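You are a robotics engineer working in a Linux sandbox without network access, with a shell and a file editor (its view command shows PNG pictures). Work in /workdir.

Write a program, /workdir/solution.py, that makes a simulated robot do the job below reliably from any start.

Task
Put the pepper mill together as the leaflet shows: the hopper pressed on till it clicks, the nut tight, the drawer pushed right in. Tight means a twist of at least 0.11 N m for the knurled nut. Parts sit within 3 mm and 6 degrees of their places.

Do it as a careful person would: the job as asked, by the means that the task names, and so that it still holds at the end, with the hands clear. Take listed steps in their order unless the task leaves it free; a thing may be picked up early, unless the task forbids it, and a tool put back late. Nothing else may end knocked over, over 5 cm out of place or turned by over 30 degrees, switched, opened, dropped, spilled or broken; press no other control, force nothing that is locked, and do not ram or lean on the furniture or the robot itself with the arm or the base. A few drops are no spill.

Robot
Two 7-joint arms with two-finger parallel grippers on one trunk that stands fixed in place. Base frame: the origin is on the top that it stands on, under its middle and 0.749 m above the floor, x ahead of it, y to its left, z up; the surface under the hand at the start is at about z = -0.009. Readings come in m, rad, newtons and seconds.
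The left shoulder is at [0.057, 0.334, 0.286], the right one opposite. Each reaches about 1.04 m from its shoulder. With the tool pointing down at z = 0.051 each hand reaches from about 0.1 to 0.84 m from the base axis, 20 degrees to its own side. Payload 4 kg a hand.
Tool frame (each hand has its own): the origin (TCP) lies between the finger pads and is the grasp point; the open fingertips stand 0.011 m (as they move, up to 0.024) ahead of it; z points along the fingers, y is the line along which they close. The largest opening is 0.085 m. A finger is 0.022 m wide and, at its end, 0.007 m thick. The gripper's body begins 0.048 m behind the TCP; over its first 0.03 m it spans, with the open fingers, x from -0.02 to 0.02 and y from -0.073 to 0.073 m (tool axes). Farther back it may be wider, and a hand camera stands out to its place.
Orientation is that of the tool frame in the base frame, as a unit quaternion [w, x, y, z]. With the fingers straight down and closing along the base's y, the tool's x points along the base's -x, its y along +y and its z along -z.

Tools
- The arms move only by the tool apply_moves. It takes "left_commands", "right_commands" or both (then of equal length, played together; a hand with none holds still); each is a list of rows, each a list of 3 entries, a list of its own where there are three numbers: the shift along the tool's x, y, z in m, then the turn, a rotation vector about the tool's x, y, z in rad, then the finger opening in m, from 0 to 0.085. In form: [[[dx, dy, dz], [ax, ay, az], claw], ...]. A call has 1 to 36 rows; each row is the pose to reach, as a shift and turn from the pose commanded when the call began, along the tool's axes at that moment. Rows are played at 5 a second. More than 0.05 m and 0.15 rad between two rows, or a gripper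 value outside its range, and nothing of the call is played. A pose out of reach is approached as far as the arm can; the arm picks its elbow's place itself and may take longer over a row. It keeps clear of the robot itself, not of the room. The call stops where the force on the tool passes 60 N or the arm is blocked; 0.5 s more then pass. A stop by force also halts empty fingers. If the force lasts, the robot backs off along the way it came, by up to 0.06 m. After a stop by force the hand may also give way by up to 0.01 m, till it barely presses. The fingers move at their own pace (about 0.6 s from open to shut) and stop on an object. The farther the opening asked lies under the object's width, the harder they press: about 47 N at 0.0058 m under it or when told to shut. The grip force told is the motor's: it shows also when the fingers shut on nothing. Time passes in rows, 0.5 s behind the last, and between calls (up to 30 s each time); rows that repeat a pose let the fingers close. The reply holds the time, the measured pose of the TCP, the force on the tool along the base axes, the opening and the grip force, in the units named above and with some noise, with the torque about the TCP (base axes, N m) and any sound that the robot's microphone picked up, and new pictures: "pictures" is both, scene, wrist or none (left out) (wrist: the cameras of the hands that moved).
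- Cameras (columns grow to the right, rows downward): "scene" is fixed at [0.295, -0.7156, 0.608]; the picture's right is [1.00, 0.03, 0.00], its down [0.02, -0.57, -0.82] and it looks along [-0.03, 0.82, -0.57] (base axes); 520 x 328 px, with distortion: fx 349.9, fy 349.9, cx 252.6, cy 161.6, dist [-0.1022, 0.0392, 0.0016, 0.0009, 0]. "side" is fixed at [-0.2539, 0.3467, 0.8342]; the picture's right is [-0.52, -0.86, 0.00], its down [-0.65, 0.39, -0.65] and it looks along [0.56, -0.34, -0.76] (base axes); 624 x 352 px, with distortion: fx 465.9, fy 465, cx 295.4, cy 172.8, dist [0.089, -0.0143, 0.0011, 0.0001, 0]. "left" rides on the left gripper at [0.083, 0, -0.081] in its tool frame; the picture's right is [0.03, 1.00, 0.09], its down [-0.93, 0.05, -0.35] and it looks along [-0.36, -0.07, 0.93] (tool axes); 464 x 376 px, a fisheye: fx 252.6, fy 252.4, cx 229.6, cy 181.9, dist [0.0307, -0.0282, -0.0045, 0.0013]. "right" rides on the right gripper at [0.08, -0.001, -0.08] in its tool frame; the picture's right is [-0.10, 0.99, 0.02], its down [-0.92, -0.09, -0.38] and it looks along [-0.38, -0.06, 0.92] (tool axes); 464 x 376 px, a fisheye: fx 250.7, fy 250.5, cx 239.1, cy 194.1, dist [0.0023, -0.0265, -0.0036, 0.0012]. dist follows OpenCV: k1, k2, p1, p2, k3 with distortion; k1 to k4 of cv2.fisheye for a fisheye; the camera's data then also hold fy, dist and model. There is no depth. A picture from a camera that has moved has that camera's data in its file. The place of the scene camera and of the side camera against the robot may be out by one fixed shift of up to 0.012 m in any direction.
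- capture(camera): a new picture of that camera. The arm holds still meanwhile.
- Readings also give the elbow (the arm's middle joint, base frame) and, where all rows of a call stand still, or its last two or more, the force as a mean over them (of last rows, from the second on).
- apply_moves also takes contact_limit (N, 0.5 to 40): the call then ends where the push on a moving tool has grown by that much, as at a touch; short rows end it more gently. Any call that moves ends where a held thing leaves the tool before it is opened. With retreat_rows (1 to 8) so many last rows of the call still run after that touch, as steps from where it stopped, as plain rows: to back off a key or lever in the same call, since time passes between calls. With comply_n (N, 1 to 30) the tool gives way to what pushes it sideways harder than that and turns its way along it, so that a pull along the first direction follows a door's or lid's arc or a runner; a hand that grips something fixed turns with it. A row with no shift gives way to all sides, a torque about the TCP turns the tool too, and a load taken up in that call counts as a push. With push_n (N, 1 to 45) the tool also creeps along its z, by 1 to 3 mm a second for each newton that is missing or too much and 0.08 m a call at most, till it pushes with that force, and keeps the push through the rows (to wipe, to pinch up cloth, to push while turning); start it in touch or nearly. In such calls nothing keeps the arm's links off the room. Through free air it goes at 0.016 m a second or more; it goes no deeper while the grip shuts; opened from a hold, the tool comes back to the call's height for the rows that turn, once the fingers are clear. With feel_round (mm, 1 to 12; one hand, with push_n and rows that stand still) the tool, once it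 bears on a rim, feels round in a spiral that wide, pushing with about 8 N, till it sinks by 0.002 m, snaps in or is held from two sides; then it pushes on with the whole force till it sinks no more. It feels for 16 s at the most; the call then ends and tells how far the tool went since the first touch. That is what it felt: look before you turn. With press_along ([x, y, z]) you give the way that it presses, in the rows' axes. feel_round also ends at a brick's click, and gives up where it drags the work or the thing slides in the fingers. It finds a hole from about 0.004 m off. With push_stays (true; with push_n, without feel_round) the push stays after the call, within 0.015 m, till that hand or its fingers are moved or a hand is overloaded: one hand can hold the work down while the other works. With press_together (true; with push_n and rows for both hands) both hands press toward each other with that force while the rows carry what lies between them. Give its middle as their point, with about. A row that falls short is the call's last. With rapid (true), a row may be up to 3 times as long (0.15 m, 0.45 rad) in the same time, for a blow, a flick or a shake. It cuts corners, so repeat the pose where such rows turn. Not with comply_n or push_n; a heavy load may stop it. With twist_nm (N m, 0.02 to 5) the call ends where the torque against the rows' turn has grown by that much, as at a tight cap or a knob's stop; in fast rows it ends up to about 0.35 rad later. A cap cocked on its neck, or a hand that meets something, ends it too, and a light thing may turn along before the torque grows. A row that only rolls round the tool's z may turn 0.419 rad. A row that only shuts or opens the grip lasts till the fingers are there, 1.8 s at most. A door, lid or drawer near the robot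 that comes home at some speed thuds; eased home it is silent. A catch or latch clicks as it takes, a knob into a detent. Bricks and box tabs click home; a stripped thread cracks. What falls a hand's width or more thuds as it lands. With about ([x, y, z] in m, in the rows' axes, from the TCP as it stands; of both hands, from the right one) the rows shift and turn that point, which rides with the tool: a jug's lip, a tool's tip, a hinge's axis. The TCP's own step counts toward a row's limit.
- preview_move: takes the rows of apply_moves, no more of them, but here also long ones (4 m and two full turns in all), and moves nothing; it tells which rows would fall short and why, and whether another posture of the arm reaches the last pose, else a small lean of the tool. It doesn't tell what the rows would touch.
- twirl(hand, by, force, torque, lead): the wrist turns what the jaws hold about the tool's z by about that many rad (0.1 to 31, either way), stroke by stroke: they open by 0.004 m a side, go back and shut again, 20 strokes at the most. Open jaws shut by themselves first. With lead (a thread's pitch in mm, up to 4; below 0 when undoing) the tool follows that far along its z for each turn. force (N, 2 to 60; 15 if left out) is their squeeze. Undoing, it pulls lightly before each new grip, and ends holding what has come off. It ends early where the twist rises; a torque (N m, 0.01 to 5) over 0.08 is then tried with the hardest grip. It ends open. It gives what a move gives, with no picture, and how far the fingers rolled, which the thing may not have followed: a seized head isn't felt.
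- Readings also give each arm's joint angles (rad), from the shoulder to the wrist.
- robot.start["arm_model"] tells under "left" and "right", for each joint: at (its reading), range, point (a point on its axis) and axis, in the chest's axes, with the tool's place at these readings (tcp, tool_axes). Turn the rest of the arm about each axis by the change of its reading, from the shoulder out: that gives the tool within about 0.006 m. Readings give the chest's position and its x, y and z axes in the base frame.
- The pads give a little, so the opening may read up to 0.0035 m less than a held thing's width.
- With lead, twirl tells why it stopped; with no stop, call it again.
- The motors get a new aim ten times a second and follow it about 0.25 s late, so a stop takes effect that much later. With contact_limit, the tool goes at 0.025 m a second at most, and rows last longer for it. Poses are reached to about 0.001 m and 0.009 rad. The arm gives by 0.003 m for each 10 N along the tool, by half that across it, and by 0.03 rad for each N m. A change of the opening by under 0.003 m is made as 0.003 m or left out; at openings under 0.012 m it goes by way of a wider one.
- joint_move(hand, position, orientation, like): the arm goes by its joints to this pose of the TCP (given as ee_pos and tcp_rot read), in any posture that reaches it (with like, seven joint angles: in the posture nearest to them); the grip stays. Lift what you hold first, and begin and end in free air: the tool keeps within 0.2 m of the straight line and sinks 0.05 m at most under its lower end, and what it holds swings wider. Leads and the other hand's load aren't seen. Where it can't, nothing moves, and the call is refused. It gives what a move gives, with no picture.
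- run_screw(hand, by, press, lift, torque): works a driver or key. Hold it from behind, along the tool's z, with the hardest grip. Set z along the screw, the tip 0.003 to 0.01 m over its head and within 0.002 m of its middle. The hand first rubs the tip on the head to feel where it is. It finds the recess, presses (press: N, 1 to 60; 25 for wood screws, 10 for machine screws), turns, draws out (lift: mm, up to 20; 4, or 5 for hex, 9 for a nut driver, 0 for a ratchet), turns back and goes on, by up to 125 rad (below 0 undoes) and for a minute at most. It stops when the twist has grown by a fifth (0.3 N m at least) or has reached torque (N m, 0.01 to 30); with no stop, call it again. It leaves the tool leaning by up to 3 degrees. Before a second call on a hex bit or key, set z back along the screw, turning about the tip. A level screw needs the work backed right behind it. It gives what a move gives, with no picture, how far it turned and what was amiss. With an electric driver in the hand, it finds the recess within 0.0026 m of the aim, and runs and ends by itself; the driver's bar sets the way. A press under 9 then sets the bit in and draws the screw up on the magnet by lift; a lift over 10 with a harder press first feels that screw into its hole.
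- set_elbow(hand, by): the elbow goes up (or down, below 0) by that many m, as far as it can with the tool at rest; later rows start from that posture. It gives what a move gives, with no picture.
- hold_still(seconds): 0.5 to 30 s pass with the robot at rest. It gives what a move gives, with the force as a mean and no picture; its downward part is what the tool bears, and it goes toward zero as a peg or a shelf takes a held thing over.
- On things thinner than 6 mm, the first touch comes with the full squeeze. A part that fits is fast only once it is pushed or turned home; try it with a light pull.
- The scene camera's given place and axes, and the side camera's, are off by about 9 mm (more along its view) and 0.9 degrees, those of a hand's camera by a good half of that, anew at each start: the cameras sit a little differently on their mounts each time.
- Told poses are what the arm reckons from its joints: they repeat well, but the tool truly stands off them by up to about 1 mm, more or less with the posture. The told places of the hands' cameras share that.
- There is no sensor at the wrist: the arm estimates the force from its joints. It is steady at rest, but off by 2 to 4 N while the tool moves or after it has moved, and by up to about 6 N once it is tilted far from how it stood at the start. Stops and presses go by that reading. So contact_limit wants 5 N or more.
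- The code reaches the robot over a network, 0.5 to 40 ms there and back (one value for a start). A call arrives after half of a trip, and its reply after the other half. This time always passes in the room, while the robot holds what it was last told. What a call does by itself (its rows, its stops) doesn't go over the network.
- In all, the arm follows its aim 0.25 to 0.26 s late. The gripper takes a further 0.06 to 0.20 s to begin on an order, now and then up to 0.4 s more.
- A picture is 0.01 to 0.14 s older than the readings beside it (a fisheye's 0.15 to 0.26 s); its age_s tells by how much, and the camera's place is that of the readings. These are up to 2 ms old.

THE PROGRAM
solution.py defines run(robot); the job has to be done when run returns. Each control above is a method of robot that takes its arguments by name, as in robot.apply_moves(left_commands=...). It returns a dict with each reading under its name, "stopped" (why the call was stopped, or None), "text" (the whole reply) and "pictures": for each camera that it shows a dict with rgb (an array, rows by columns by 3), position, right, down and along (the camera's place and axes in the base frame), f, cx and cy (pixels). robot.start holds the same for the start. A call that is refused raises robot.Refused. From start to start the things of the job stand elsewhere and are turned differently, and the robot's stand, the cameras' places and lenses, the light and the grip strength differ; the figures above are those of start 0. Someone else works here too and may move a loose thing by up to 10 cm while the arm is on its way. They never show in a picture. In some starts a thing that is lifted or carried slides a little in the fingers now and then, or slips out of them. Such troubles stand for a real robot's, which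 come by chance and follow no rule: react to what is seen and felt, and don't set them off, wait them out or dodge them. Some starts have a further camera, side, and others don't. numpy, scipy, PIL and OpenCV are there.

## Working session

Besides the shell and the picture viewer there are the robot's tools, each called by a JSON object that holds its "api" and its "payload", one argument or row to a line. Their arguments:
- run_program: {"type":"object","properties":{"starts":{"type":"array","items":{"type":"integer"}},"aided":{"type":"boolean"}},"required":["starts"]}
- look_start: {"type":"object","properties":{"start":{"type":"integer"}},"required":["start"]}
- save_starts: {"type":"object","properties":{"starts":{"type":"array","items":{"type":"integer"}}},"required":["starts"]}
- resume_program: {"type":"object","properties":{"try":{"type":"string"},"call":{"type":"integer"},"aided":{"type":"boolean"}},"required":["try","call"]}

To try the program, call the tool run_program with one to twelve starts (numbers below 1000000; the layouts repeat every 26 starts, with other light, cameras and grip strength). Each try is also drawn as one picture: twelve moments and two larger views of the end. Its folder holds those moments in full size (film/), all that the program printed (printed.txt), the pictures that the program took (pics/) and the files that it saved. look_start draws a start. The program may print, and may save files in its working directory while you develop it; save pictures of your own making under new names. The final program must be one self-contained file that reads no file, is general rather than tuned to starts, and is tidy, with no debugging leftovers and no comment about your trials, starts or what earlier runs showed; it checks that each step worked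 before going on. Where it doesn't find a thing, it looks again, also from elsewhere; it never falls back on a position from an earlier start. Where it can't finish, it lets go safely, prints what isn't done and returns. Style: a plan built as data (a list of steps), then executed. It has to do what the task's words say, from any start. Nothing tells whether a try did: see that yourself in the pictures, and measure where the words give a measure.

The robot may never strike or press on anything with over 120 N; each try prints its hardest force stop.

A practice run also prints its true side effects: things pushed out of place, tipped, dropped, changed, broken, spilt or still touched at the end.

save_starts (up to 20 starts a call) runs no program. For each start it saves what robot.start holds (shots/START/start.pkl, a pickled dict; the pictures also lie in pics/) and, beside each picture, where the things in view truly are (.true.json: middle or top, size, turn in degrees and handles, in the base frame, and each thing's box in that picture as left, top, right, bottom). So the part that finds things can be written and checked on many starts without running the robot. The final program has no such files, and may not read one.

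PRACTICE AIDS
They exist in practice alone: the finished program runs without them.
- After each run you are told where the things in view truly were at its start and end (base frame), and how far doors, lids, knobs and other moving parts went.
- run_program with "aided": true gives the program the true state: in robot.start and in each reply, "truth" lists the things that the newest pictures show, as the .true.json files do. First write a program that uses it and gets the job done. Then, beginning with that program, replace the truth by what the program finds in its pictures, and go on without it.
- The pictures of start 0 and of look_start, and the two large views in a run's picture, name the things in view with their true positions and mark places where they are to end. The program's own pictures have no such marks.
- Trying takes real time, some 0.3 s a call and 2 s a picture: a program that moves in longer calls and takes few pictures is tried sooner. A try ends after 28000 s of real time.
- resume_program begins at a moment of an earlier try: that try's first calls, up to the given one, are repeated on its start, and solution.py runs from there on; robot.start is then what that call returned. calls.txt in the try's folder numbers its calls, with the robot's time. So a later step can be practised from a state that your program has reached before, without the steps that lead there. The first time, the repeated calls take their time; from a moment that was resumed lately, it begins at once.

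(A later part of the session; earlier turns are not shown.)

```bash
cd /workdir; cat dev/src/50_scene.py
```

```text
# ---------------------------------------------------------------------------- the scene

GAUGE_SPREAD = np.r_[MOUNT_SPREAD, MOUNT_SPREAD, 0.01, 0.04]
SURE = 0.19  # the least merit of a part that is found anew
FAINT = {NUT: 0.04, CRANK: 0.04, SPINDLE: 0.04}  # bright steel hardly shows from close by


class Scene:
    """What is known of the table: its height, the parts' size and poses, and what is in the way."""

    def __init__(self, fixed):
        self.gauge = np.r_[np.zeros(13), 1.0]  # the two cameras' mounts, the table's height, the size
        self.known = np.diag(GAUGE_SPREAD ** -2.0)
        self.fixed, self.boards, self.clutter = list(fixed), [], None
        self.places = {}  # the poses of the things on the table
        self.mounted = {}  # the poses of the parts in the mill, in the case's frame

    @property
    def table(self):
        return self.gauge[12]

    @property
    def size(self):
        return self.gauge[13]

    def solids_of(self, kind):
        frames = {kind: self.places[kind]}
        if kind is CASE:
            frames.update({part: self.places[CASE] @ seat for part, seat in self.mounted.items()})
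        return [solid.moved(frame, self.size) for part, frame in frames.items() for solid in part.shape.solids]

    def solids(self, *but):
        kinds = [kind for kind in self.places if kind.part not in [each.part for each in but]]
        return self.fixed + self.boards + [solid for kind in kinds for solid in self.solids_of(kind)]

    def points_of(self, kind, frame=None):
        return carry(self.places[kind] if frame is None else frame, kind.shape.points * self.size)

    def in_mill(self, x=0.0, z=0.0, turn=0.0):
        """A pose given in the case's frame, in mm at the usual size."""
        return spun(self.places[CASE] @ pose(np.array([x, 0, z]) * MM * self.size), turn)

    def study(self, views):
        """Works out the cameras' mounts and all that stands on the table from views over it."""
        self.known, self.places = np.diag(GAUGE_SPREAD ** -2.0), {}
        self.known[:12, :12], points = calibrate(views, self.gauge[:12])
        self.boards, chart = find_boards(points), None
        for kind in ON_THE_TABLE:
            chart = chart or self.chart(kind, views, (0.45, 0, 0), 0.72)
            if self.search([kind], chart) and kind in (LID, CASE):
                self.places[kind] = self.fit(kind.shape, self.places[kind], views, 0.01, learn=True)[0]
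                chart = None
        self.clutter = Clutter(views, self.table, self.solids())

    def set_table(self, height):
        """Takes in the table's height as it was felt, which also fixes the cameras' depth."""
        weight = np.eye(14)[12] / 0.0004 ** 2
        self.known += np.diag(weight)
        self.gauge += np.linalg.solve(self.known, weight * (height - self.table))
        for frame in self.places.values():
            frame[2, 3] = self.table

    def fit(self, shape, frame, views, reach=0.006, free=(0, 1, 5), axes=np.eye(3),
            learn=False, blockers=()):
        """Moves a shape's pose till its outline lies on edges of the pictures.

        Returns the pose and the share of the outline that does. `free` picks from the three shifts
        and three turns along `axes`; with `learn`, the gauge is adjusted too.
        """
        change, before, support = np.zeros(6), self.gauge.copy(), 0.0
        spread = np.where(np.isin(range(6), free), [0.01] * 3 + [0.2] * 3, 1e-6)
        prior = linalg.block_diag(np.diag(spread ** -2.0), *[self.known] * learn)

        def moved():
            return pose(place_of(frame) + axes @ change[:3] + UP * (self.table - before[12]),
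                        rotation(axes @ change[3:]) @ frame[:3, :3])

        def misses():
            now = moved()
            return np.concatenate([((view.project(carry(now, points * self.size)) - edge) * across).sum(1)
                                   for view, points, edge, across in found])

        for share in (1, 1, 0.7, 0.5, 0.35, 0.25, 0.15, 0, 0):
            found, clarity, widths = [], [], []
            for view in views:
                now = moved()
                points, directions, sharp = shape.outline(carry(np.linalg.inv(now), [view.place])[0] / self.size)
                spots = carry(now, points * self.size)
                pixels = view.project(spots)
                keep = (sample(view.usable, pixels) > 0.99) & in_sight(spots, view.place, blockers, 0.3)
                if keep.sum() < 8:
                    continue
                along = unit(view.project(spots + 1e-4 * directions @ now[:3, :3].T) - pixels)
                across = np.where(sharp[:, None], along[:, ::-1] * (1, -1), along)[keep]
                width = max(1.0, share * reach * view.focal[0] / length(view.place - spots.mean(0)))
                offset, clear = view.edges_near(pixels[keep], across, width)
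                found.append((view, points[keep], pixels[keep] + offset[:, None] * across, across))
                clarity.append(clear)
                widths.append(np.full(len(clear), width))
            if not found:
                self.gauge[:] = before
                return frame, 0.0
            miss, jacobian = slopes(misses, [change] + [self.gauge] * learn)
            weights = np.concatenate(clarity) / (1 + (miss / np.concatenate(widths)) ** 2) ** 2
            weighted, support = jacobian.T * weights, weights.mean()
            known = prior + weighted @ jacobian
            step = np.linalg.solve(known, prior @ np.r_[change, self.gauge - before][:len(prior)] + weighted @ miss)
            change -= step[:6]
            self.gauge[:len(step) - 6] -= step[6:]
        if learn:
            self.known = np.linalg.inv(np.linalg.inv(known)[6:, 6:])
        return moved(), support

    def vacant(self, kind, points):
        """Which points lie clear of all known things but this one."""
        return clearance(self.solids(kind), points[..., None, :], 0.007) > 0

    def likeness(self, kind, frame, views, strict=True):
        """How well the tones at a pose are those of this kind of part, from 0 to 1.

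        Unless `strict`, the tones that should not show there are not asked for.
        """
        score = 1.0
        for points, tone, shows in self.looks_of(kind).patches:
            points = carry(frame, points * self.size)
            tones, seen = tones_at(views, points)
            share = tones[:, tone] * seen / (seen.sum() + 1e-9)
            score *= share.sum() if shows else 1 - strict * share[self.vacant(kind, points)].sum()
        return score

    def candidates(self, kind, chart, count):
        """The upright poses at which a chart's tones are most like those of this kind of part."""
        vacant = self.vacant(kind, chart.cells + 0.004 * UP)
        best, best_yaw = np.zeros(vacant.shape), np.zeros(vacant.shape)
        for yaw in np.arange(0, 2 * np.pi / kind.sides, 0.16) if kind.sides else [0.0]:
            score = 1.0
            for points, tone, shows in self.looks_of(kind).patches:
                share = chart.mean_over(points @ about(2, yaw).T * self.size, tone, vacant)
                score = score * (share if shows else 1 - share)
            best_yaw[score > best] = yaw
            best = np.maximum(best, score)
        peaks = (best == ndimage.maximum_filter(best, 11)) & (best > 0.05)
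        peaks &= vacant & (chart.layer(0)[1] > 0.1)
        if CASE in self.places:
            peaks &= length(chart.cells - place_of(self.places[CASE])) < 0.85
        return pose(chart.cells[peaks], about(2, best_yaw[peaks]))[np.argsort(-best[peaks])[:count]]

    def chart(self, kind, views, middle, half):
        if kind is not CASE and CASE in self.places:
            views = [view.without(self.points_of(CASE)) for view in views]
        return Chart(views, (middle[0], middle[1], self.table), half)

    def looks_of(self, kind):
        return MILL if kind is CASE and HOPPER in self.mounted else kind

    def measure(self, kind, guess, views, learn=False, strict=False):
        """A part's pose near a guess, and the merit of that match."""
        blockers = self.solids_of(CASE)[3:] if kind is CASE and self.mounted else ()
        shape = self.looks_of(kind).shape
        frame, support = self.fit(shape, guess, views, learn=learn, blockers=blockers)
        return frame, support * self.likeness(kind, frame, views, strict)

    def search(self, forms, chart, least=SURE, count=5):
        """Looks all over a chart for a part in any of these forms; notes and returns the best."""
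        found = []
        for form in forms:
            for guess in self.candidates(form, chart, count):
                views = sorted(chart.views, key=lambda view: -tones_at([view], place_of(guess))[1])
                found += [(form, *self.measure(form, spun(guess, turn), views[:4], strict=True))
                          for turn in around(form.guesses)]
        form, frame, merit = max(found, key=lambda entry: entry[2], default=(None, None, 0))
        note("search", forms[0].name, [sorted((round(m, 2) for f, _, m in found if f is g), reverse=True)[:3 if len(forms) == 1 else 1] for g in forms])  # DEBUG
        if merit < least:
            return None
        if form.sides == 4 and form in self.places:
            turn = yaw_of(self.places[form]) - yaw_of(frame)
            frame = spun(frame, turn - wrap(4 * turn) / 4)
        self.forget(form)
        self.places[form] = frame
        return form

    def forget(self, kind):
        for form in kind.part.forms:
            self.places.pop(form, None)

    def track(self, kind, views):
        """Brings a part's pose up to date, also if it has been moved; tells whether it is seen."""
        frame, merit = self.measure(kind, self.places[kind], views)
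        note("track", kind.name, len(views), round(merit, 2), (frame - self.places[kind])[:2, 3] * 1000)  # DEBUG
        if merit < SURE and self.search([kind], self.chart(kind, views, place_of(frame), 0.17)):
            return True
        if merit < FAINT.get(kind.part, 0.12):
            return False
        self.places[kind] = frame
        return True

    def lintel_shade(self, frame, views):
        """How much darker a case's face is under the drawer's lintel than over it; None if unseen."""
        spots = [(39, y, z) for z in (45.5, 47.5, 36, 38.5) for y in range(-21, 22, 3)]
        spots, shades = carry(frame, np.array(spots) * MM * self.size), []
        for view in views:
            pixels, toward = view.project(spots), view.place - spots.mean(0)
            if (unit(toward) @ frame[:3, 0] > 0.33 and sample(view.usable, pixels).min() > 0.99
                    and in_sight(spots, view.place, self.solids(CASE), 0.3).all()):
                over, under = sample(view.rgb.mean(-1), pixels).reshape(2, -1).mean(1) + 2
                shades.append(np.log(over / under))
        return np.median(shades) if shades else None


class Chart:
    """The tones of some views, laid out over a square of the table at any height."""
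    STEP = 0.002

    def __init__(self, views, middle, half):
        ticks = np.arange(-half, half, self.STEP)
        self.cells = np.stack(np.meshgrid(ticks, ticks, [0], indexing="ij"), -1)[:, :, 0] + middle
        self.views, self.layers = views, {}

    def layer(self, height):
        height = round(height, 3)
        if height not in self.layers:
            self.layers[height] = tones_at(self.views, self.cells + height * UP)
        return self.layers[height]

    def mean_over(self, points, tone, mask):
        """For each cell, the mean of a tone over these level points round it."""
        steps = np.round(points[:, :2] / self.STEP).astype(int)
        reach = np.abs(steps).max()
        kernel = np.zeros((2 * reach + 1,) * 2, np.float32)
        np.add.at(kernel, tuple((steps + reach).T), 1 / len(points))
        return cv2.filter2D(np.float32(self.layer(points[0, 2])[0][..., tone] * mask), -1, kernel)


def find_boards(points):
    """Solids for the leaflets, which show as steeply sloping planes among the matched points."""
    boards, chance = [], np.random.default_rng(0)
    points = points[points[:, 2] > 0.015]
    while len(points) > 30 and len(boards) < 3:
        seeds = points[chance.integers(len(points), size=(3, 4000))]
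        normals = unit(np.cross(seeds[1] - seeds[0], seeds[2] - seeds[0]))
        steep = np.abs(np.abs(normals[:, 2]) - 0.5) < 0.2
        normals, seeds = normals[steep], seeds[0, steep]
        offsets = points - seeds[:, None]
        near = (np.abs(np.einsum("ijk,ik->ij", offsets, normals)) < 0.005) & (length(offsets) < 0.42)
        if not len(near):
            break
        on = points[near[(near @ (1 + 3 * (points[:, 2] > 0.12))).argmax()]]
        normal = np.linalg.svd(on - on.mean(0), full_matrices=False)[2][2]
        normal = normal * np.sign(normal[2])
        sideways = unit(np.cross(UP, normal))
        on = on[np.argsort(on @ sideways)]
        on = max(np.split(on, np.nonzero(np.diff(on @ sideways) > 0.1)[0] + 1), key=len)
        if (on[:, 2] > 0.1).sum() < 15:
            break
        left, right = np.percentile(on @ sideways, (0.5, 99.5))
        upward = np.cross(normal, sideways)
        middle = on.mean(0) + upward * (0.145 - on[:, 2].mean()) / upward[2]
        middle += sideways * ((left + right) / 2 - middle @ sideways) - 0.05 * normal
        half = (right - left) / 2 + np.clip(0.42 - (right - left), 0.03, 0.12)
        boards.append(Solid(pose(middle, np.column_stack([sideways, upward, normal])),
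                            (half, 0.16 / upward[2], 0.054)))
        points = points[boards[-1].distance(points) > 0.02]
    return boards


class Clutter:
    """The rough room taken by things that are not known solids, and by whatever may stand well
    outside the stretch of table that the known things span."""
    STEP, CORNER = 0.01, np.array([-0.5, -1.0, 0.0])
    frame, half = pose(), (2, 2, 2)

    def __init__(self, views, table, solids):
        feet = np.array([place_of(solid.frame)[:2] for solid in solids if solid.frame[2, 3] < 0.2])
        self.sides = spatial.ConvexHull(feet, qhull_options="QJ").equations
        cells = np.moveaxis(np.indices((180, 200, 1)), 0, -1)[:, :, 0] * self.STEP + self.CORNER
        heights = 0.4 * (self.outside(cells) > 0.2)
        standing = (heights == 0) & (tones_at(views, cells)[1] > 0.01)
        for height in (0.0, 0.05):
            standing &= clearance(solids, (cells + height * UP)[:, :, None], 0.018 + 0.4 * height) > 0
        for height in np.arange(0.005, 0.14, 0.02):
            standing &= tones_at(views, cells + (table + height) * UP)[0][..., BARE] < 0.3
            heights[standing] = height + 0.015
        filled = np.arange(60) * self.STEP < heights[..., None]
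        self.gaps = (ndimage.distance_transform_edt(~filled) - 0.5) * self.STEP
        self.gaps -= 0.2 * self.STEP * ndimage.distance_transform_edt(filled)

    def outside(self, points):
        return (points[..., :2] @ self.sides[:, :2].T + self.sides[:, 2]).max(-1)

    def spots(self, table, step, beyond):
        """Places on a grid over the known stretch of table, reaching this far beyond it."""
        spots = np.mgrid[-0.2:1.1:step, -0.9:0.9:step, table:table + 0.5].reshape(3, -1).T
        return spots[self.outside(spots) < beyond]

    def distance(self, points):
        indices = np.moveaxis((points - self.CORNER) / self.STEP, -1, 0)
        return ndimage.map_coordinates(self.gaps, indices, order=1, mode="nearest")
```

```bash
cd /workdir; cat dev/src/60_hands.py
```

```text
# ---------------------------------------------------------------------------- looking and handling

SAFE_HEIGHT = 0.37
STATIONS = [(0.37, 0.33, 0.0), (0.37, 0.33, -2.0), (0.62, 0.28, 0.0), (0.56, 0.2, 2.4),
            (0.5, 0.05, -1.5), (0.3, 0.08, 0.0), (0.18, 0.05, -1.5)]  # x, y, heading; mirrored on the right
LEANS = (0.0, 0.15, -0.15, 0.3, -0.3, 0.45, -0.45, 0.6, -0.6, 0.8, -0.8)
OUT = 100.0  # the strain of a pose that cannot be taken


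@dataclass
class Hold:
    """Which arm takes a part and how, and to which pose it can bring it that way."""
    kind: Kind
    arm: Arm
    grip: Grip
    lean: float
    tool: np.ndarray  # in the part's frame
    goal: np.ndarray


class Handler:
    """Finds, picks up and puts down the parts, by poses that are in reach and have room."""

    def __init__(self, robot):
        self.rig = Rig(robot)
        self.scene = Scene(self.rig.fixed_solids())
        self.worker = None  # the arm that works over the mill
        self.held = None
        self.barred = {arm: [] for arm in self.rig.arms}  # poses that an arm failed to take

    def strain(self, arm, tools, opening, but=(), extra=()):
        """How awkward tool poses are: 0 with room and reach to spare, OUT or more if impossible."""
        scene = self.scene
        postures, margin = arm.solve(tools)
        strain = np.where(margin > 0.02, 1 - ramp(margin, 0, 0.3), OUT)
        strain += 1.5 - 1.5 * ramp(postures[..., 5], 0.1, 0.4) + ramp(np.abs(postures[..., 4]), 1.1, 1.5)
        for pose_failed in self.barred[arm]:
            change = np.linalg.inv(pose_failed) @ tools
            strain += 4 * (length(place_of(change)) < 0.06) * (np.trace(change, axis1=-2, axis2=-1) > 3.95)
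        inside = margin > 0.02
        if inside.any():
            centres, radii = arm.balls(tools[inside], opening)
            room = clearance(scene.solids(*but) + list(extra), centres, radii)
            room = np.minimum(room, (centres[..., 2] - radii - scene.table)[:, radii > 0.01].min(1))
            own = clearance(scene.fixed + list(extra), centres, radii)
            cost = OUT * (room < 0.001) + 3 * (1 - ramp(room, 0, 0.012)) + 3 * (1 - ramp(own, 0, 0.035))
            if scene.clutter:
                cost += (0.012 - clearance([scene.clutter], centres, radii)).clip(0) * 200
            strain[inside] += cost
        return strain

    def in_the_way(self, arm):
        return self.scene.solids() + self.rig.other(arm).solids() + [self.scene.clutter] * bool(self.scene.clutter)

    def park(self, arm):
        arm.park(self.in_the_way(arm))

    def go(self, arm, tool, alone=True):
        if alone:
            self.park(self.rig.other(arm))
        try:
            arm.travel(tool, self.in_the_way(arm))
        except Setback:
            self.barred[arm].append(tool)
            raise

    def look(self, arm):
        picture = self.rig.call("capture", camera=arm.name)["pictures"][arm.name]
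        fingers = hand_balls(arm.width)
        fingers = fingers[fingers[:, 2] > -0.09]
        columns = [(*each.shoulder[:2], z, 0.048) for each in self.rig.arms for z in np.arange(0.04, 0.3, 0.04)]
        hidden = np.vstack([np.c_[carry(arm.tool, fingers[:, :3]), fingers[:, 3] + 0.001], columns])
        first = 6 * self.rig.arms.index(arm)
        view = View(picture, self.scene.gauge[first:first + 6], hidden)
        keep(self, arm, picture, hidden)  # DEBUG
        return view

    def viewpoint(self, arm, target, heading, backs):
        """The best pose from which the hand points at a target with its camera on a given side."""
        back, lean, toward = (grid.ravel() for grid in np.meshgrid(backs, (0, 0.25, 0.5, 0.75), around(8)))
        tools = pose(target, hand_axes(heading, lean, toward)) @ pose(-back[:, None] * UP)
        cost = self.strain(arm, tools, arm.width) + 3 * lean + 10 * (back - backs[0])
        cost += OUT * (tools[:, 2, 3] < target[2] + backs[0] - 0.02)
        sight = np.linspace(target + 0.01 * UP, carry(tools, [CAMERA])[:, 0], 20, axis=1)
        cost += OUT * (clearance(self.scene.fixed + self.scene.boards, sight, 0.004) < 0)
        return cost.min(), tools[cost.argmin()]

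    def tour(self, arm, viewpoints):
        """Views from those viewpoints that can be taken, in the order that spares the wrist."""
        tools = sorted((tool for cost, tool in viewpoints if cost < 8), key=lambda tool: arm.solve(tool)[0][6])
        views = []
        for tool in tools[::-1] if arm.posture[6] > 0 else tools:
            self.go(arm, tool)
            views.append(self.look(arm))
        if not views:
            raise Setback(f"the {arm.name} hand has no place to look from")
        return views

    def look_round(self, arm, target, backs=(0.06, 0.1, 0.15)):
        """Views of a target from two opposite sides."""
        options = [self.viewpoint(arm, target, heading, backs) for heading in around(12)]
        pairs = zip(options[:6], options[6:])
        return self.tour(arm, min(pairs, key=lambda pair: sum(min(cost, 8) for cost, _ in pair)))

    def overlook(self, target):
        """Views of a place from high above, by the arm that gets there best."""
        backs = SAFE_HEIGHT + np.array([0, 0.05, 0.12])
        costs = [sum(min(self.viewpoint(arm, target, heading, backs)[0], 8) for heading in around(6))
                 for arm in self.rig.arms]
        if min(costs) >= 48:
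            return []
        arm = self.rig.arms[np.argmin(costs)]
        self.open_wide(arm)
        return self.look_round(arm, target, backs)

    def open_wide(self, arm):
        if arm.claw < WIDE_OPEN and not (self.held and self.held.arm is arm):
            self.rise(arm, WIDE_OPEN)
            arm.fingers(WIDE_OPEN)

    def rise(self, arm, opening):
        """Lifts the hand till it has room for this opening."""
        lifts = np.arange(0, 0.2, 0.02)
        roomy = arm.room(shifted(arm.tool, lifts[:, None] * UP), self.scene.solids(), opening) > 0.012
        if roomy.argmax():
            arm.nudge(lifts[roomy.argmax()] * UP, 0.02)

    def find(self, kind):
        """Searches the table from above, going outward from where the part was last seen."""
        scene, views = self.scene, []
        last = scene.places.get(kind, scene.places.get(CASE, pose((0.3, 0, 0))))
        spots = scene.clutter.spots(scene.table, 0.04, 0.13)
        spots = spots[scene.vacant(kind, spots + 0.004 * UP)]
        spots = spots[np.argsort(length(spots - place_of(last)))]
        while len(spots) and len(views) < 24:
            target, spots = spots[0], spots[length(spots - spots[0]) > 0.07]
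            fresh = self.overlook(target)
            if fresh:
                chart = scene.chart(kind, fresh, target, 0.33)
                if scene.search(kind, chart):
                    return
                views += chart.views
                spots = spots[tones_at(views, spots)[1] < 0.5]
        raise Setback(f"the {kind.name} was not found")

    def inspect(self, arm, kind):
        """Measures a part from close by, and sees whether the things round it have been moved."""
        scene = self.scene
        points = scene.points_of(kind)
        target = np.r_[(points.min(0) + points.max(0))[:2] / 2, points[:, 2].max()]
        self.open_wide(arm)
        views = self.look_round(arm, target)
        if not scene.track(kind, views):
            self.find(kind)
            raise Setback(f"the {kind.name} was not where it had been seen")
        for other, frame in list(scene.places.items()):
            if other is not kind and other.patches and tones_at(views, scene.points_of(other))[1].min() > 0.15:
                if scene.likeness(other, frame, views) < 0.15:
                    scene.search(other, scene.chart(other, views, place_of(frame), 0.17))
        return views

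    def choose_hold(self, kind, goals, costs=0.0, arms=None, grips=None, leans=LEANS):
        """The easiest way to take a part to one of the goals, each a run of its poses; or None."""
        scene, best, least = self.scene, None, 14.0
        frame, but = scene.places[kind], (kind, BLOCK) if kind is SPINDLE else (kind,)
        raised = shifted(frame, np.outer((0, 0.05), UP))[:, None]
        for lean, arm, grip in itertools.product(leans, arms or self.rig.arms, grips or kind.grips):
            width, holds = grip.width * MM * scene.size, grip.holds(scene.size, lean)
            taking = self.strain(arm, raised @ holds, width + grip.spare * MM, but).max(0)
            taking += 4 * abs(lean) + (lean != 0) + 0.5 * (arm is not self.worker) + 1.5 * kind.grips.index(grip)
            for index in np.argsort(taking)[:3 if kind.sides == 0 else 8]:
                if taking[index] < least:
                    total = self.strain(arm, goals @ holds[index], width + 0.008, but).max(1) + costs
                    if taking[index] + total.min() < least:
                        least = taking[index] + total.min()
                        best = Hold(kind, arm, grip, lean, holds[index], goals[total.argmin(), -1])
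        note("hold", kind.name, best and (best.arm.name, best.lean, best.grip.width), round(least, 2))  # DEBUG
        return best

    def take(self, hold, views):
        """Picks a part up, after a last look from just above it."""
        scene, kind, arm = self.scene, hold.kind, hold.arm
        width = hold.grip.width * MM * scene.size
        above = max(0.045, scene.points_of(kind)[:, 2].max() - scene.table - hold.grip.z * MM + 0.02) * UP
        self.go(arm, shifted(scene.places[kind] @ hold.tool, above))
        seen = BLOCK if kind is SPINDLE else kind
        view, before = self.look(arm), scene.places[seen]
        if tones_at([view], scene.points_of(seen))[1].mean() > 0.03:
            if not scene.track(seen, [view]) or length(place_of(scene.places[seen] - before)) > 0.005:
                raise Setback(f"the {seen.name} has moved")
            scene.places[seen] = scene.measure(seen, before, views + [view], learn=seen is not NUT)[0]
        if kind is SPINDLE:
            scene.places[kind] = shifted(scene.places[kind], place_of(scene.places[seen] - before))
        check(self, seen)  # DEBUG
        tool = scene.places[kind] @ hold.tool
        arm.fingers(width + hold.grip.spare * MM)
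        try:
            tool = self.reach_down(hold, tool)
        except Setback:
            self.barred[arm].append(tool)
            raise
        arm.fingers(width - 0.008)
        note("grip", kind.name, round(arm.width * 1000, 1), round(width * 1000, 1), step_between(tool, arm.tool)[0] * 1000)  # DEBUG
        if abs(arm.width - width + 0.0008) > 0.003:
            raise Setback(f"the fingers did not close on the {kind.name} as they should")
        frame = tool @ np.linalg.inv(hold.tool)
        closing = arm.tool[:3, 1]
        frame = shifted(frame, closing * (place_of(arm.tool - tool) @ closing))
        hold.tool, self.held = np.linalg.inv(frame) @ arm.tool, hold
        points = scene.points_of(kind, np.linalg.inv(hold.tool))
        points = points[::len(points) // 60 + 1]
        arm.load = np.c_[points, np.full(len(points), 0.001)]
        del scene.places[kind]
        if arm.nudge(0.03 * UP, 0.01) or arm.width < width - 0.004:
            raise Setback(f"the {kind.name} did not come up")

    def reach_down(self, hold, tool):
        """Lowers the open hand round a part; for a flat part, it feels for the table."""
        arm, width = hold.arm, hold.grip.width * MM * self.scene.size
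        if hold.grip.z > 2:
            arm.home_in(tool)
        else:
            arm.home_in(shifted(tool, 0.002 * UP))
            if arm.creep(shifted(tool, -0.01 * UP), 0.001, 6):
                rise = hold.grip.z * MM + fingertips(width) - fingertips(arm.width)
                note("table felt", (arm.tool[2, 3] + rise - tool[2, 3]) * 1000)  # DEBUG
                if arm.tool[2, 3] + rise > tool[2, 3] + 0.0035:
                    raise Setback(f"the fingers came down on the {hold.kind.name}")
                tool = shifted(tool, (arm.tool[2, 3] + rise - tool[2, 3]) * UP)
            arm.nudge(0.009 * UP, 0.01)
            for gap in (0.003, 0.001, 0.0):
                arm.line(shifted(tool, gap * UP))
        if not arm.is_at(tool, 0.0025, 0.04):
            raise Setback(f"the {arm.name} hand did not get down to the {hold.kind.name}")
        return tool

    @property
    def held_frame(self):
        return self.held.arm.tool @ np.linalg.inv(self.held.tool)

    def let_go(self, spare=0.012):
        arm, self.held = self.held.arm, None
        arm.load = arm.load[:0]
        arm.fingers(arm.width + spare)

    def put_down(self, frame):
        hold = self.held
        tool = frame @ hold.tool
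        self.go(hold.arm, shifted(tool, 0.03 * UP))
        if not hold.arm.creep(shifted(tool, 0.005 * UP), 0.005):
            hold.arm.creep(shifted(tool, -0.001 * UP), 0.001, 6)
        self.scene.places[hold.kind] = frame
        self.let_go(hold.grip.spare * MM)
        hold.arm.nudge(0.05 * UP, 0.015)

    def free_spots(self, kind, radius):
        """Places on the table for a part, and for each how cramped it would stand there."""
        scene = self.scene
        spots = scene.clutter.spots(scene.table, 0.025, 0.0)
        gap = clearance(scene.solids(kind) + [scene.clutter], spots[:, None] + 0.01 * UP, radius)
        return spots[gap > 0.006], 2 - 2 * ramp(gap[gap > 0.006], 0, 0.045)

    def upright_strain(self, arm, spots, height, but=()):
        """For each spot, the mean strain of an upright hand that turns round above it."""
        tools = pose(spots[:, None] + height * UP, hand_axes(around(12)))
        return np.sort(self.strain(arm, tools, 0.05, but).clip(None, 6), 1)[:, :9].mean(1)

    def handy_places(self, kind):
        """Poses on the table from which the worker can take a part well, and their costs."""
        spots, costs = self.free_spots(kind, length(kind.shape.points[:, :2]).max())
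        costs += 2 * self.upright_strain(self.worker, spots, 0.03, [kind])
        costs += 2 * length(spots - place_of(self.scene.places[CASE]))
        best = np.argsort(costs)[:40]
        goals = pose(spots[best, None], about(2, around(12)))
        return goals.reshape(-1, 1, 4, 4), np.repeat(costs[best], 12)

    def fetch(self, kind, goals, **limits):
        """Looks at a part and picks it up so that it can reach a goal; tells whether there is a way.

        `goals` is called anew after the look and gives the runs of poses and their costs.
        """
        scene, seen = self.scene, BLOCK if kind is SPINDLE else kind
        if seen not in scene.places:
            self.find(seen)
        arms, views = None, None
        for _ in range(2):
            if kind is SPINDLE:
                scene.places[kind] = shifted(scene.places[BLOCK], 0.0048 * scene.size * UP)
            hold = self.choose_hold(kind, *goals(), arms=arms, **limits)
            if hold is None:
                return False
            if views is None:
                arms, before = [hold.arm], scene.places[seen]
                views = self.inspect(hold.arm, seen)
                if length(place_of(scene.places[seen] - before)) > 0.025:
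                    raise Setback(f"the {seen.name} has been moved")
        self.take(hold, views)
        return True
```

```bash
cd /workdir; cat dev/src/70_steps.py
```

```text
# ---------------------------------------------------------------------------- the steps

DRAWER_OUT, DRAWER_LET_GO, DRAWER_HOME = 88, 34, 5.5  # its middle's distance from the mill's axis, mm
SEARCH = np.vstack([np.zeros(3), 0.0008 * level(around(6)), 0.0016 * level(around(8))])


class Assembler(Handler):
    """The steps of the job. Each checks its own result and raises a Setback if that is amiss."""

    def survey(self):
        scene, views = self.scene, []
        for arm in self.rig.arms:
            arm.nudge(max(0.01, SAFE_HEIGHT - arm.tool[2, 3]) * UP)
        for arm in self.rig.arms:
            for x, y, heading in STATIONS:
                heading *= arm.side
                self.go(arm, pose((x, y * arm.side, SAFE_HEIGHT), hand_axes(heading, 0.18, heading)))
                views.append(self.look(arm))
        scene.study(views)
        count = len(views)
        for frame in list(scene.places.values()):
            if tones_at(views, place_of(frame))[1] < 1.3:
                views += self.overlook(place_of(frame))
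        if len(views) > count:
            scene.study(views)
        for kind in ON_THE_TABLE:
            if kind not in scene.places:
                self.find(kind)
        scene.clutter = Clutter(views, scene.table, scene.solids())

    def feel_table(self):
        scene = self.scene
        spots, costs = self.free_spots(None, 0.02)
        costs = [costs + self.upright_strain(arm, spots, 0.03) + 2 * length(spots - place_of(scene.places[CASE]))
                 for arm in self.rig.arms]
        side, index = np.unravel_index(np.argmin(costs), np.shape(costs))
        arm, spot = self.rig.arms[side], spots[index]
        tools = pose(spot + fingertips(0) * UP, hand_axes(around(12)))
        tool = tools[self.strain(arm, tools, 0).argmin()]
        self.go(arm, shifted(tool, 0.1 * UP))
        if tones_at([self.look(arm)], spot + disc(0, 0, 5, 15, 25))[0][:, BARE].mean() < 0.8:
            self.barred[arm] += list(tools)
            raise Setback("something lies where the table was to be felt")
        arm.fingers(0)
        arm.line(shifted(tool, 0.035 * UP), 0.02)
        arm.creep(shifted(tool, -0.025 * UP), 0.003)
        if not self.rig.reply["stopped"] or arm.tool[2, 3] > tool[2, 3] + 0.02:
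            raise Setback("the table was not felt where it was seen")
        note("table", scene.table, arm.tool[2, 3] - fingertips(0))  # DEBUG
        scene.set_table(arm.tool[2, 3] - fingertips(0))
        arm.nudge(0.1 * UP, 0.02)

    def find_front(self):
        """Looks at the four faces of the case to see which has the drawer's opening."""
        scene = self.scene
        faces = [scene.in_mill(z=80, turn=turn) for turn in around(4)]
        for arm in self.rig.arms:
            self.open_wide(arm)
        options = {arm: [min((self.viewpoint(arm, place_of(face) + 0.07 * level(heading), heading, (0.06, 0.1, 0.15))
                              for heading in yaw_of(face) + np.array([0, 0.4, -0.4])), key=lambda option: option[0])
                         for face in faces] for arm in self.rig.arms}
        arm = min(options, key=lambda arm: sum(min(cost, 8) for cost, _ in options[arm]))
        views = self.tour(arm, options[arm])
        if not scene.track(CASE, views[-1:]):
            self.find(CASE)
        if length(place_of(scene.in_mill(z=80) - faces[0])) > 0.015:
            raise Setback("the case has been moved")
        scene.places[CASE] = scene.measure(CASE, scene.places[CASE], views, learn=True)[0]
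        shades = [scene.lintel_shade(scene.in_mill(turn=turn), views) for turn in around(4)]
        note("shades", shades)  # DEBUG
        fronts = [turn for turn, shade in zip(around(4), shades) if (shade or 0) > 0.25]
        fronts = fronts or [turn for turn, shade in zip(around(4), shades) if shade is None]
        if len(fronts) == 1:
            scene.places[CASE] = scene.in_mill(turn=fronts[0])
        check(self, CASE)  # DEBUG
        return len(fronts) == 1

    def post_poses(self, worker, spot, but=()):
        """Poses in which the other hand's shut fingers stand in the way of the crank, and their strain."""
        size, helper = self.scene.size, self.rig.other(worker)
        toward, lean, roll = (grid.ravel() for grid in np.meshgrid(around(24), (1.2, 1.35, 1.5), around(4)))
        tools = pose(spot + (141 * UP - 47 * level(toward)) * MM * size, hand_axes(toward + roll, lean, toward))
        tools = tools @ pose(-fingertips(0) * UP)
        over = pose(spot + 0.16 * size * UP, hand_axes(bearing(spot - worker.shoulder)))
        sweep = worker.solids(over) + [rod(place_of(over) + 0.068 * UP, place_of(over) + 0.2 * UP, 0.105)]
        strain = np.maximum(self.strain(helper, tools, 0, (*but, CASE), sweep),
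                            self.strain(helper, shifted(tools, 0.06 * UP), 0, (*but, CASE)))
        return tools, strain + 0.3 * np.abs(np.sin(roll))

    def lane_strain(self, frames, but):
        """For poses of the case, the strain of sliding the drawer in."""
        size, grip = self.scene.size, DRAWER.grips[0]
        lane = frames[:, None] @ pose(np.outer((DRAWER_OUT, DRAWER_HOME + 20), (MM * size, 0, 0)) + 0.01 * UP)
        holds = np.array([grip.holds(size, lean * way)[index] for lean in (0.3, 0.45, 0.6)
                          for index, way in ((0, -1), (1, 1))])
        strain = np.min([self.strain(arm, lane[:, :, None] @ holds, 0.075, but).max(1).min(1)
                         for arm in self.rig.arms], 0)
        gap = clearance(self.scene.solids(*but) + [self.scene.clutter], self.scene.points_of(DRAWER, lane[:, 0]), 0)
        return strain + 8 * (1 - ramp(gap, 0, 0.02))

    def work_places(self):
        """Poses of the case at which the job can be done, with their costs and workers; its own is first."""
        scene, here = self.scene, self.scene.places[CASE]
        gone = (CASE, SPINDLE, RING, HOPPER, LID, CRANK, NUT)
        spots, costs = self.free_spots(CASE, 0.066 * scene.size)
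        spots, costs = np.vstack([place_of(here), spots]), np.r_[-1.5, costs + 3 * length(spots - place_of(here))]
        upright = np.array([sum(self.upright_strain(arm, spots, z, gone) for z in (0.11, 0.19))
                            for arm in self.rig.arms])
        options = []
        for index in [0, *1 + np.argsort((costs + upright.min(0))[1:])[:40]]:
            both = [upright[side, index] + self.post_poses(arm, spots[index], gone)[1].min()
                    for side, arm in enumerate(self.rig.arms)]
            frames = pose(spots[index], about(2, yaw_of(here) + around(16 if index else 1)))
            total = costs[index] + min(both) + self.lane_strain(frames, (*gone, DRAWER))
            options += [(frame, cost, self.rig.arms[np.argmin(both)]) for frame, cost in zip(frames, total)]
        return options[:1] + sorted(options[1:], key=lambda option: option[1])[:150]

    def stand_case(self):
        """Sees to it that the case stands where both hands can work on it."""
        for moves in range(3):
            front_known = self.find_front()
            options = self.work_places()
            note("places", [(o[0][:2, 3], round(float(yaw_of(o[0])), 2), round(o[1], 2), o[2].name) for o in options[:2]])  # DEBUG
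            _, cost, self.worker = options[0]
            frames, costs, _ = map(np.array, zip(*options[1:]))
            if front_known and cost < costs.min() + moves:
                return
            if self.fetch(CASE, lambda: (frames[:, None], costs - costs.min())):
                self.put_down(self.held.goal)
            elif front_known and cost < OUT / 2:
                return
        raise Setback("there is no place to work on the case")

    def pick_for_mill(self, kind, route):
        """Picks a part up so that it can follow a route in the mill; if need be, by way of a handier place."""
        if self.held:
            return
        limits = dict(grips=kind.grips[:1], leans=LEANS if kind in (SPINDLE, DRAWER) else [0.0])
        for _ in range(3):
            if self.fetch(kind, lambda: (route(), 0.0), **limits):
                return
            if kind is SPINDLE or not self.fetch(kind, lambda: self.handy_places(kind)):
                break
            self.put_down(self.held.goal)
        raise Setback(f"there is no way to take the {kind.name} to the mill")

    def sight_mill(self, arm, tools):
        """Measures the case from these tool poses, which stand over it."""
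        scene, views, before = self.scene, [], self.scene.places[CASE]
        for tool in tools:
            self.go(arm, tool)
            view = self.look(arm)
            views.append(view.without(scene.points_of(self.held.kind, self.held_frame)) if self.held else view)
            if not scene.track(CASE, views[-1:]):
                self.find(CASE)
            if length(place_of(scene.places[CASE] - before)) > 0.02:
                raise Setback("the case has been moved")
        scene.places[CASE] = scene.measure(CASE, scene.places[CASE], views, learn=len(views) > 1)[0]
        check(self, CASE)  # DEBUG
        return views

    def hover(self):
        """Brings the held part over the mill and measures the case from two sides; returns the part's turn."""
        scene, hold = self.scene, self.held
        height, turn = 97 if hold.kind is SPINDLE else 158, yaw_of(hold.goal) - yaw_of(scene.places[CASE])
        tools = scene.in_mill(z=height, turn=turn + around(12)) @ hold.tool
        cost = self.strain(hold.arm, tools, hold.arm.width) + 1.5 * np.cos(around(12))
        views = self.sight_mill(hold.arm, tools[sorted({cost.argmin(), 0}, reverse=True)])
        return turn, views

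    def lower_into_seat(self, tries):
        """Lowers the held part at one (shift, turn) after another till it sinks to its seat."""
        scene, hold, arm, kind = self.scene, self.held, self.held.arm, self.held.kind
        for shift, turn in tries:
            def tool(height):
                return shifted(scene.in_mill(z=height, turn=turn) @ hold.tool, shift)

            arm.line(tool(kind.entry + 14), 0.012)
            arm.home_in(tool(kind.entry + 3))
            touched = arm.creep(tool(kind.seat - 3))
            proud = (self.held_frame - scene.in_mill(z=kind.seat))[2, 3]
            note("lower", kind.name, shift * 1000, round(turn, 2), touched, round(proud * 1000, 1), (arm.tool - tool(0))[:2, 3] * 1000, arm.reading("contact_force"))  # DEBUG
            if proud < 0.0028:
                return turn
            arm.nudge((tool(kind.entry + 12) - arm.tool)[2, 3] * UP, 0.008)
        raise Setback(f"the {kind.name} did not go into its seat")

    def press_till_click(self, arm):
        for force in (14, 24, 36):
            if "snap" in self.rig.heard or "click" in self.rig.heard:
                break
            arm.rest(12, push_n=force)
        note("heard", self.rig.heard, force)  # DEBUG

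    def mount(self, kind):
        """Puts a part on the mill's axis."""
        scene = self.scene
        top = 97 if kind is SPINDLE else 158
        self.pick_for_mill(kind, lambda: np.stack([scene.in_mill(z=z, turn=around(12)) for z in (top + 10, top)], 1))
        arm = self.held.arm
        turn, views = self.hover()
        self.rig.heard = ""
        if kind is CRANK:
            turn = self.lower_into_seat((np.zeros(3), turn + 0.1 * step) for step in range(-8, 8))
        else:
            self.lower_into_seat((shift, turn) for shift in SEARCH)
        if kind is HOPPER:
            self.press_till_click(arm)
        self.let_go()
        scene.mounted[kind] = spun(pose(kind.seat * MM * scene.size * UP), turn)
        arm.nudge((scene.in_mill(z=205) - arm.tool)[2, 3] * UP, 0.015)
        arm.fingers(WIDE_OPEN)
        self.look(arm)

    def over_mill(self, arm, height):
        """The upright poses over the mill's axis and their strain."""
        tools = pose(place_of(self.scene.in_mill(z=height)), hand_axes(around(12)))
        return tools, self.strain(arm, tools, arm.width, [CASE])

    def sight_crank(self):
        """Measures the case and the way that the crank points."""
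        scene, arm = self.scene, self.worker
        self.open_wide(arm)
        tools, strain = self.over_mill(arm, 215)
        first = (strain[:6] + strain[6:]).argmin()
        views = self.sight_mill(arm, sorted(tools[[first, first + 6]], key=lambda t: abs(arm.solve(t)[0] - arm.posture)[6]))
        knob = disc(56.6, 20, 3, 7) * scene.size
        found = []
        for turn, droop in itertools.product(around(24), (0.05, 0.2)):
            guess = scene.in_mill(z=CRANK.seat + 1, turn=turn) @ pose(axes=about(1, droop))
            if tones_at(views, carry(guess, knob))[0][:, WARM].mean() > 0.5:
                found.append(scene.fit(CRANK.shape, guess, views, 0.008, free=(3, 4, 5)))
        frame, support = max(found, key=lambda entry: entry[1], default=(None, 0))
        note("crank", sorted(round(s, 2) for _, s in found)[::-1][:5], found and np.degrees([yaw_of(frame), tilt_of(frame)]))  # DEBUG
        if support < 0.25:
            raise Setback("the crank is not seen on the mill")
        scene.mounted[CRANK] = np.linalg.inv(scene.places[CASE]) @ frame
        return frame

    def round_nut(self, tool):
        """Sets the worker's open fingers round the nut."""
        self.go(self.worker, shifted(tool, 0.035 * UP), alone=False)
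        self.worker.fingers(0.034)
        self.worker.home_in(tool)

    def tighten_nut(self):
        """Screws the nut down while the other hand keeps the crank from turning along."""
        scene, arm, helper = self.scene, self.worker, self.rig.other(self.worker)
        crank = self.sight_crank()
        posts, strain = self.post_poses(arm, place_of(scene.places[CASE]))
        ahead = (yaw_of(crank) - bearing(-posts[:, :3, 2])) % (2 * np.pi)
        strain += 0.05 * ahead + OUT * (np.abs(wrap(ahead)) < 0.6)
        note("post", strain.min(), posts[strain.argmin()][:3].round(2).tolist(), helper.solve(posts[strain.argmin()]))  # DEBUG
        if strain.min() > OUT / 2:
            raise Setback("no hand can hold the crank")
        post = posts[strain.argmin()]
        helper.fingers(0)
        self.go(helper, shifted(post, 0.05 * UP))
        helper.home_in(post)
        height, tight = NUT.seat + 2.5 + fingertips(0.0215) / MM, 0
        for _ in range(8):
            middle = place_of(scene.in_mill(z=height))
            self.round_nut(pose(middle, hand_axes(bearing(middle - arm.shoulder))))
            start = arm.tool
            reply = self.rig.call("twirl", hand=arm.name, by=12, force=20, torque=0.22, lead=1.0)
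            note("twirl", reply["stopped"], reply.get("fingers rolled"), (arm.tool - start)[:3, 3] * 1000, arm.tool[:2, 2], self.rig.heard)  # DEBUG
            height = max(height + (arm.tool - start)[2, 3] / MM, 159)
            tight = tight + 1 if "torque" in str(reply["stopped"]) else 0
            arm.nudge(0.05 * UP, 0.015)
            if tight == 2:
                break
            scene.track(CASE, [self.look(arm)])
        self.park(arm)
        helper.nudge(0.006 * level(bearing(post[:3, 2]) + np.pi / 2) - 0.01 * post[:3, 2], 0.006)
        helper.nudge(0.05 * UP, 0.015)
        self.park(helper)
        if tight < 2:
            raise Setback("the nut did not come tight")

    def point_crank(self):
        """Turns the spindle by its nut till the crank points as on the leaflet."""
        scene, arm = self.scene, self.worker
        for _ in range(4):
            crank = self.sight_crank()
            turn = wrap(yaw_of(scene.places[CASE]) + np.pi / 2 - yaw_of(crank))
            if abs(turn) < 0.04:
                return
            tools = self.over_mill(arm, 160)[0]
            runs = tools[:, None] @ pose(axes=about(2, np.linspace(0, -turn, int(abs(turn) / 0.13) + 2)))
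            rolls = arm.solve(runs)[0][..., 6]
            run = runs[(self.strain(arm, runs, 0.034, [CASE]).max(1) + OUT * (np.ptp(rolls, axis=1) > 4)).argmin()]
            self.round_nut(run[0])
            arm.fingers(0.0215 * scene.size - 0.002)
            arm.follow(run[1:])
            arm.fingers(0.034)
            arm.nudge(0.05 * UP, 0.015)
        raise Setback("the crank does not point as on the leaflet")

    def insert_drawer(self):
        """Slides the drawer as far into the case as the fingers can follow."""
        scene = self.scene
        self.pick_for_mill(DRAWER, lambda: np.array([[scene.in_mill(x, DRAWER.seat + z) for x, z in (
            (DRAWER_OUT, 50), (DRAWER_OUT, 0), (DRAWER_LET_GO, 0))]]))
        hold, arm = self.held, self.held.arm

        def tool(x, z):
            return scene.in_mill(x, DRAWER.seat + z) @ hold.tool

        self.sight_mill(arm, [tool(DRAWER_OUT + 20, 130), tool(DRAWER_OUT + 10, 70)])
        front = scene.places[CASE][:3, 0]
        self.go(arm, tool(DRAWER_OUT, 10))
        arm.home_in(tool(78, 3), front)
        arm.creep(tool(78, -4), 0.001, 6)
        floor = (arm.tool - tool(78, 0))[2, 3] / MM + 0.8
        note("floor", floor)  # DEBUG
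        arm.nudge(0.006 * UP)
        arm.home_in(tool(76, floor), front)
        touched = arm.creep(tool(DRAWER_LET_GO, floor), 0.003)
        note("slid", touched, arm.reading("contact_force"))  # DEBUG
        self.let_go()
        scene.mounted[DRAWER] = np.linalg.inv(scene.places[CASE]) @ scene.in_mill(DRAWER_LET_GO, DRAWER.seat)
        arm.nudge(0.03 * front - 0.04 * arm.tool[:3, 2], 0.012)

    def sight_drawer(self, arm):
        """Measures the case from the front, and returns how far the drawer stands out of it."""
        scene = self.scene
        self.open_wide(arm)
        front = yaw_of(scene.places[CASE])
        options = [self.viewpoint(arm, place_of(scene.in_mill(100, 70)), front + turn, (0.05, 0.09, 0.13))
                   for turn in (0, 0.5, -0.5, 1.0, -1.0)]
        views = self.sight_mill(arm, [tool for cost, tool in sorted(options, key=lambda o: o[0])[:2]])
        face = box((33.7, 39), 62.2, (0, 35.7)) + drum(7.4, 48.3, 54.3).at(0, 18.3, about(1, np.pi / 2))
        found = [scene.fit(face, scene.in_mill(x, DRAWER.seat), views, 0.004, blockers=scene.solids_of(CASE)[2:3])
                 for x in np.arange(DRAWER_HOME, 60, 5)]
        frame, support = max(found, key=lambda entry: entry[1])
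        seat = np.linalg.inv(scene.places[CASE]) @ frame
        note("drawer", [round(s, 2) for _, s in found], place_of(seat) * 1000 / scene.size, yaw_of(seat))  # DEBUG
        if support < 0.2:
            raise Setback("the drawer is not seen in the case")
        scene.mounted[DRAWER] = seat
        return seat[0, 3] - DRAWER_HOME * MM * scene.size

    def push_drawer(self):
        """Pushes the drawer home by its knob, with shut fingers."""
        scene = self.scene
        lean, roll = (grid.ravel() for grid in np.meshgrid((0.3, 0.45, 0.6, 0.8), around(4)))
        fingers = pose(axes=hand_axes(roll, lean, np.pi)) @ pose(-fingertips(0) * UP)

        def strain(arm):
            return np.max([self.strain(arm, scene.in_mill(x, 25) @ fingers, 0, [CASE], scene.solids_of(CASE)[2:3])
                           for x in (68, 115)], 0) + 2 * np.abs(lean - 0.6) + np.abs(np.cos(roll)) * 0.3

        arm = min(self.rig.arms, key=lambda arm: strain(arm).min() + length(place_of(arm.tool - scene.in_mill())))
        out = self.sight_drawer(arm)
        push = fingers[strain(arm).argmin()]
        arm.fingers(0)
        self.go(arm, scene.in_mill(82 + out / MM, 25) @ push)
        touched = arm.creep(scene.in_mill(58, 25) @ push, 0.003, 15)
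        note("pushed", touched, arm.reading("contact_force"), self.rig.heard)  # DEBUG
        arm.nudge(0.025 * scene.places[CASE][:3, 0], 0.01)
        if self.sight_drawer(arm) > 0.0015:
            raise Setback("the drawer is not right in")

    def withdraw(self):
        for arm in sorted(self.rig.arms, key=lambda arm: -arm.tool[2, 3]):
            self.park(arm)

    def recover(self):
        """After a setback: frees the hands, so that the step can begin anew."""
        hold = self.held
        if hold and hold.arm.width < hold.grip.width * MM * self.scene.size - 0.005:
            self.scene.places[hold.kind] = pose((*place_of(self.held_frame)[:2], self.scene.table))
            self.let_go()
        for arm in sorted(self.rig.arms, key=lambda arm: -arm.tool[2, 3]):
            if not self.held and arm.width > arm.claw + 0.002:
                arm.fingers(arm.width + 0.012)
            self.rise(arm, arm.width)
        if self.held and hold.kind is not SPINDLE:
            goals, costs = self.handy_places(hold.kind)
            self.put_down(goals[(costs + self.strain(hold.arm, goals[:, 0] @ hold.tool, hold.arm.width + 0.016)).argmin(), 0])


@dataclass
class Step:
    """What is to be the case afterward, the action that brings it about, and its arguments."""
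    aim: str
    action: callable
    arguments: tuple = ()
    tries: int = 5


PLAN = [
    Step("the parts found", Assembler.survey, tries=2),
    Step("the table's height felt", Assembler.feel_table),
    Step("the case in reach of both hands", Assembler.stand_case),
    Step("the spindle in the case", Assembler.mount, (SPINDLE,)),
    Step("the burr ring in the case", Assembler.mount, (RING,)),
    Step("the hopper clicked on", Assembler.mount, (HOPPER,)),
    Step("the lid on the hopper", Assembler.mount, (LID,)),
    Step("the crank on the spindle's square", Assembler.mount, (CRANK,)),
    Step("the nut on the thread", Assembler.mount, (NUT,)),
    Step("the nut tight", Assembler.tighten_nut),
    Step("the crank pointing as on the leaflet", Assembler.point_crank),
    Step("the drawer in its opening", Assembler.insert_drawer),
    Step("the drawer right in", Assembler.push_drawer),
    Step("the hands clear", Assembler.withdraw),
]


def carry_out(assembler, step):
    """Tries a step till it has worked; tells whether it has."""
    for attempt in range(step.tries):
        try:
            note("==", step.aim, assembler.rig.readings["time"], CALLS[0])  # DEBUG
            if attempt:
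                assembler.recover()
            step.action(assembler, *step.arguments)
            return True
        except Setback as setback:
            print(f"{step.aim}: {setback}")
            note("!!", setback)  # DEBUG
    return False


def run(robot):
    assembler = Assembler(robot)
    for number, step in enumerate(PLAN):
        if not carry_out(assembler, step):
            print("Not done:", "; ".join(left.aim for left in PLAN[number:-1]))
            carry_out(assembler, PLAN[-1])
            return
    print("The pepper mill is put together.")
```

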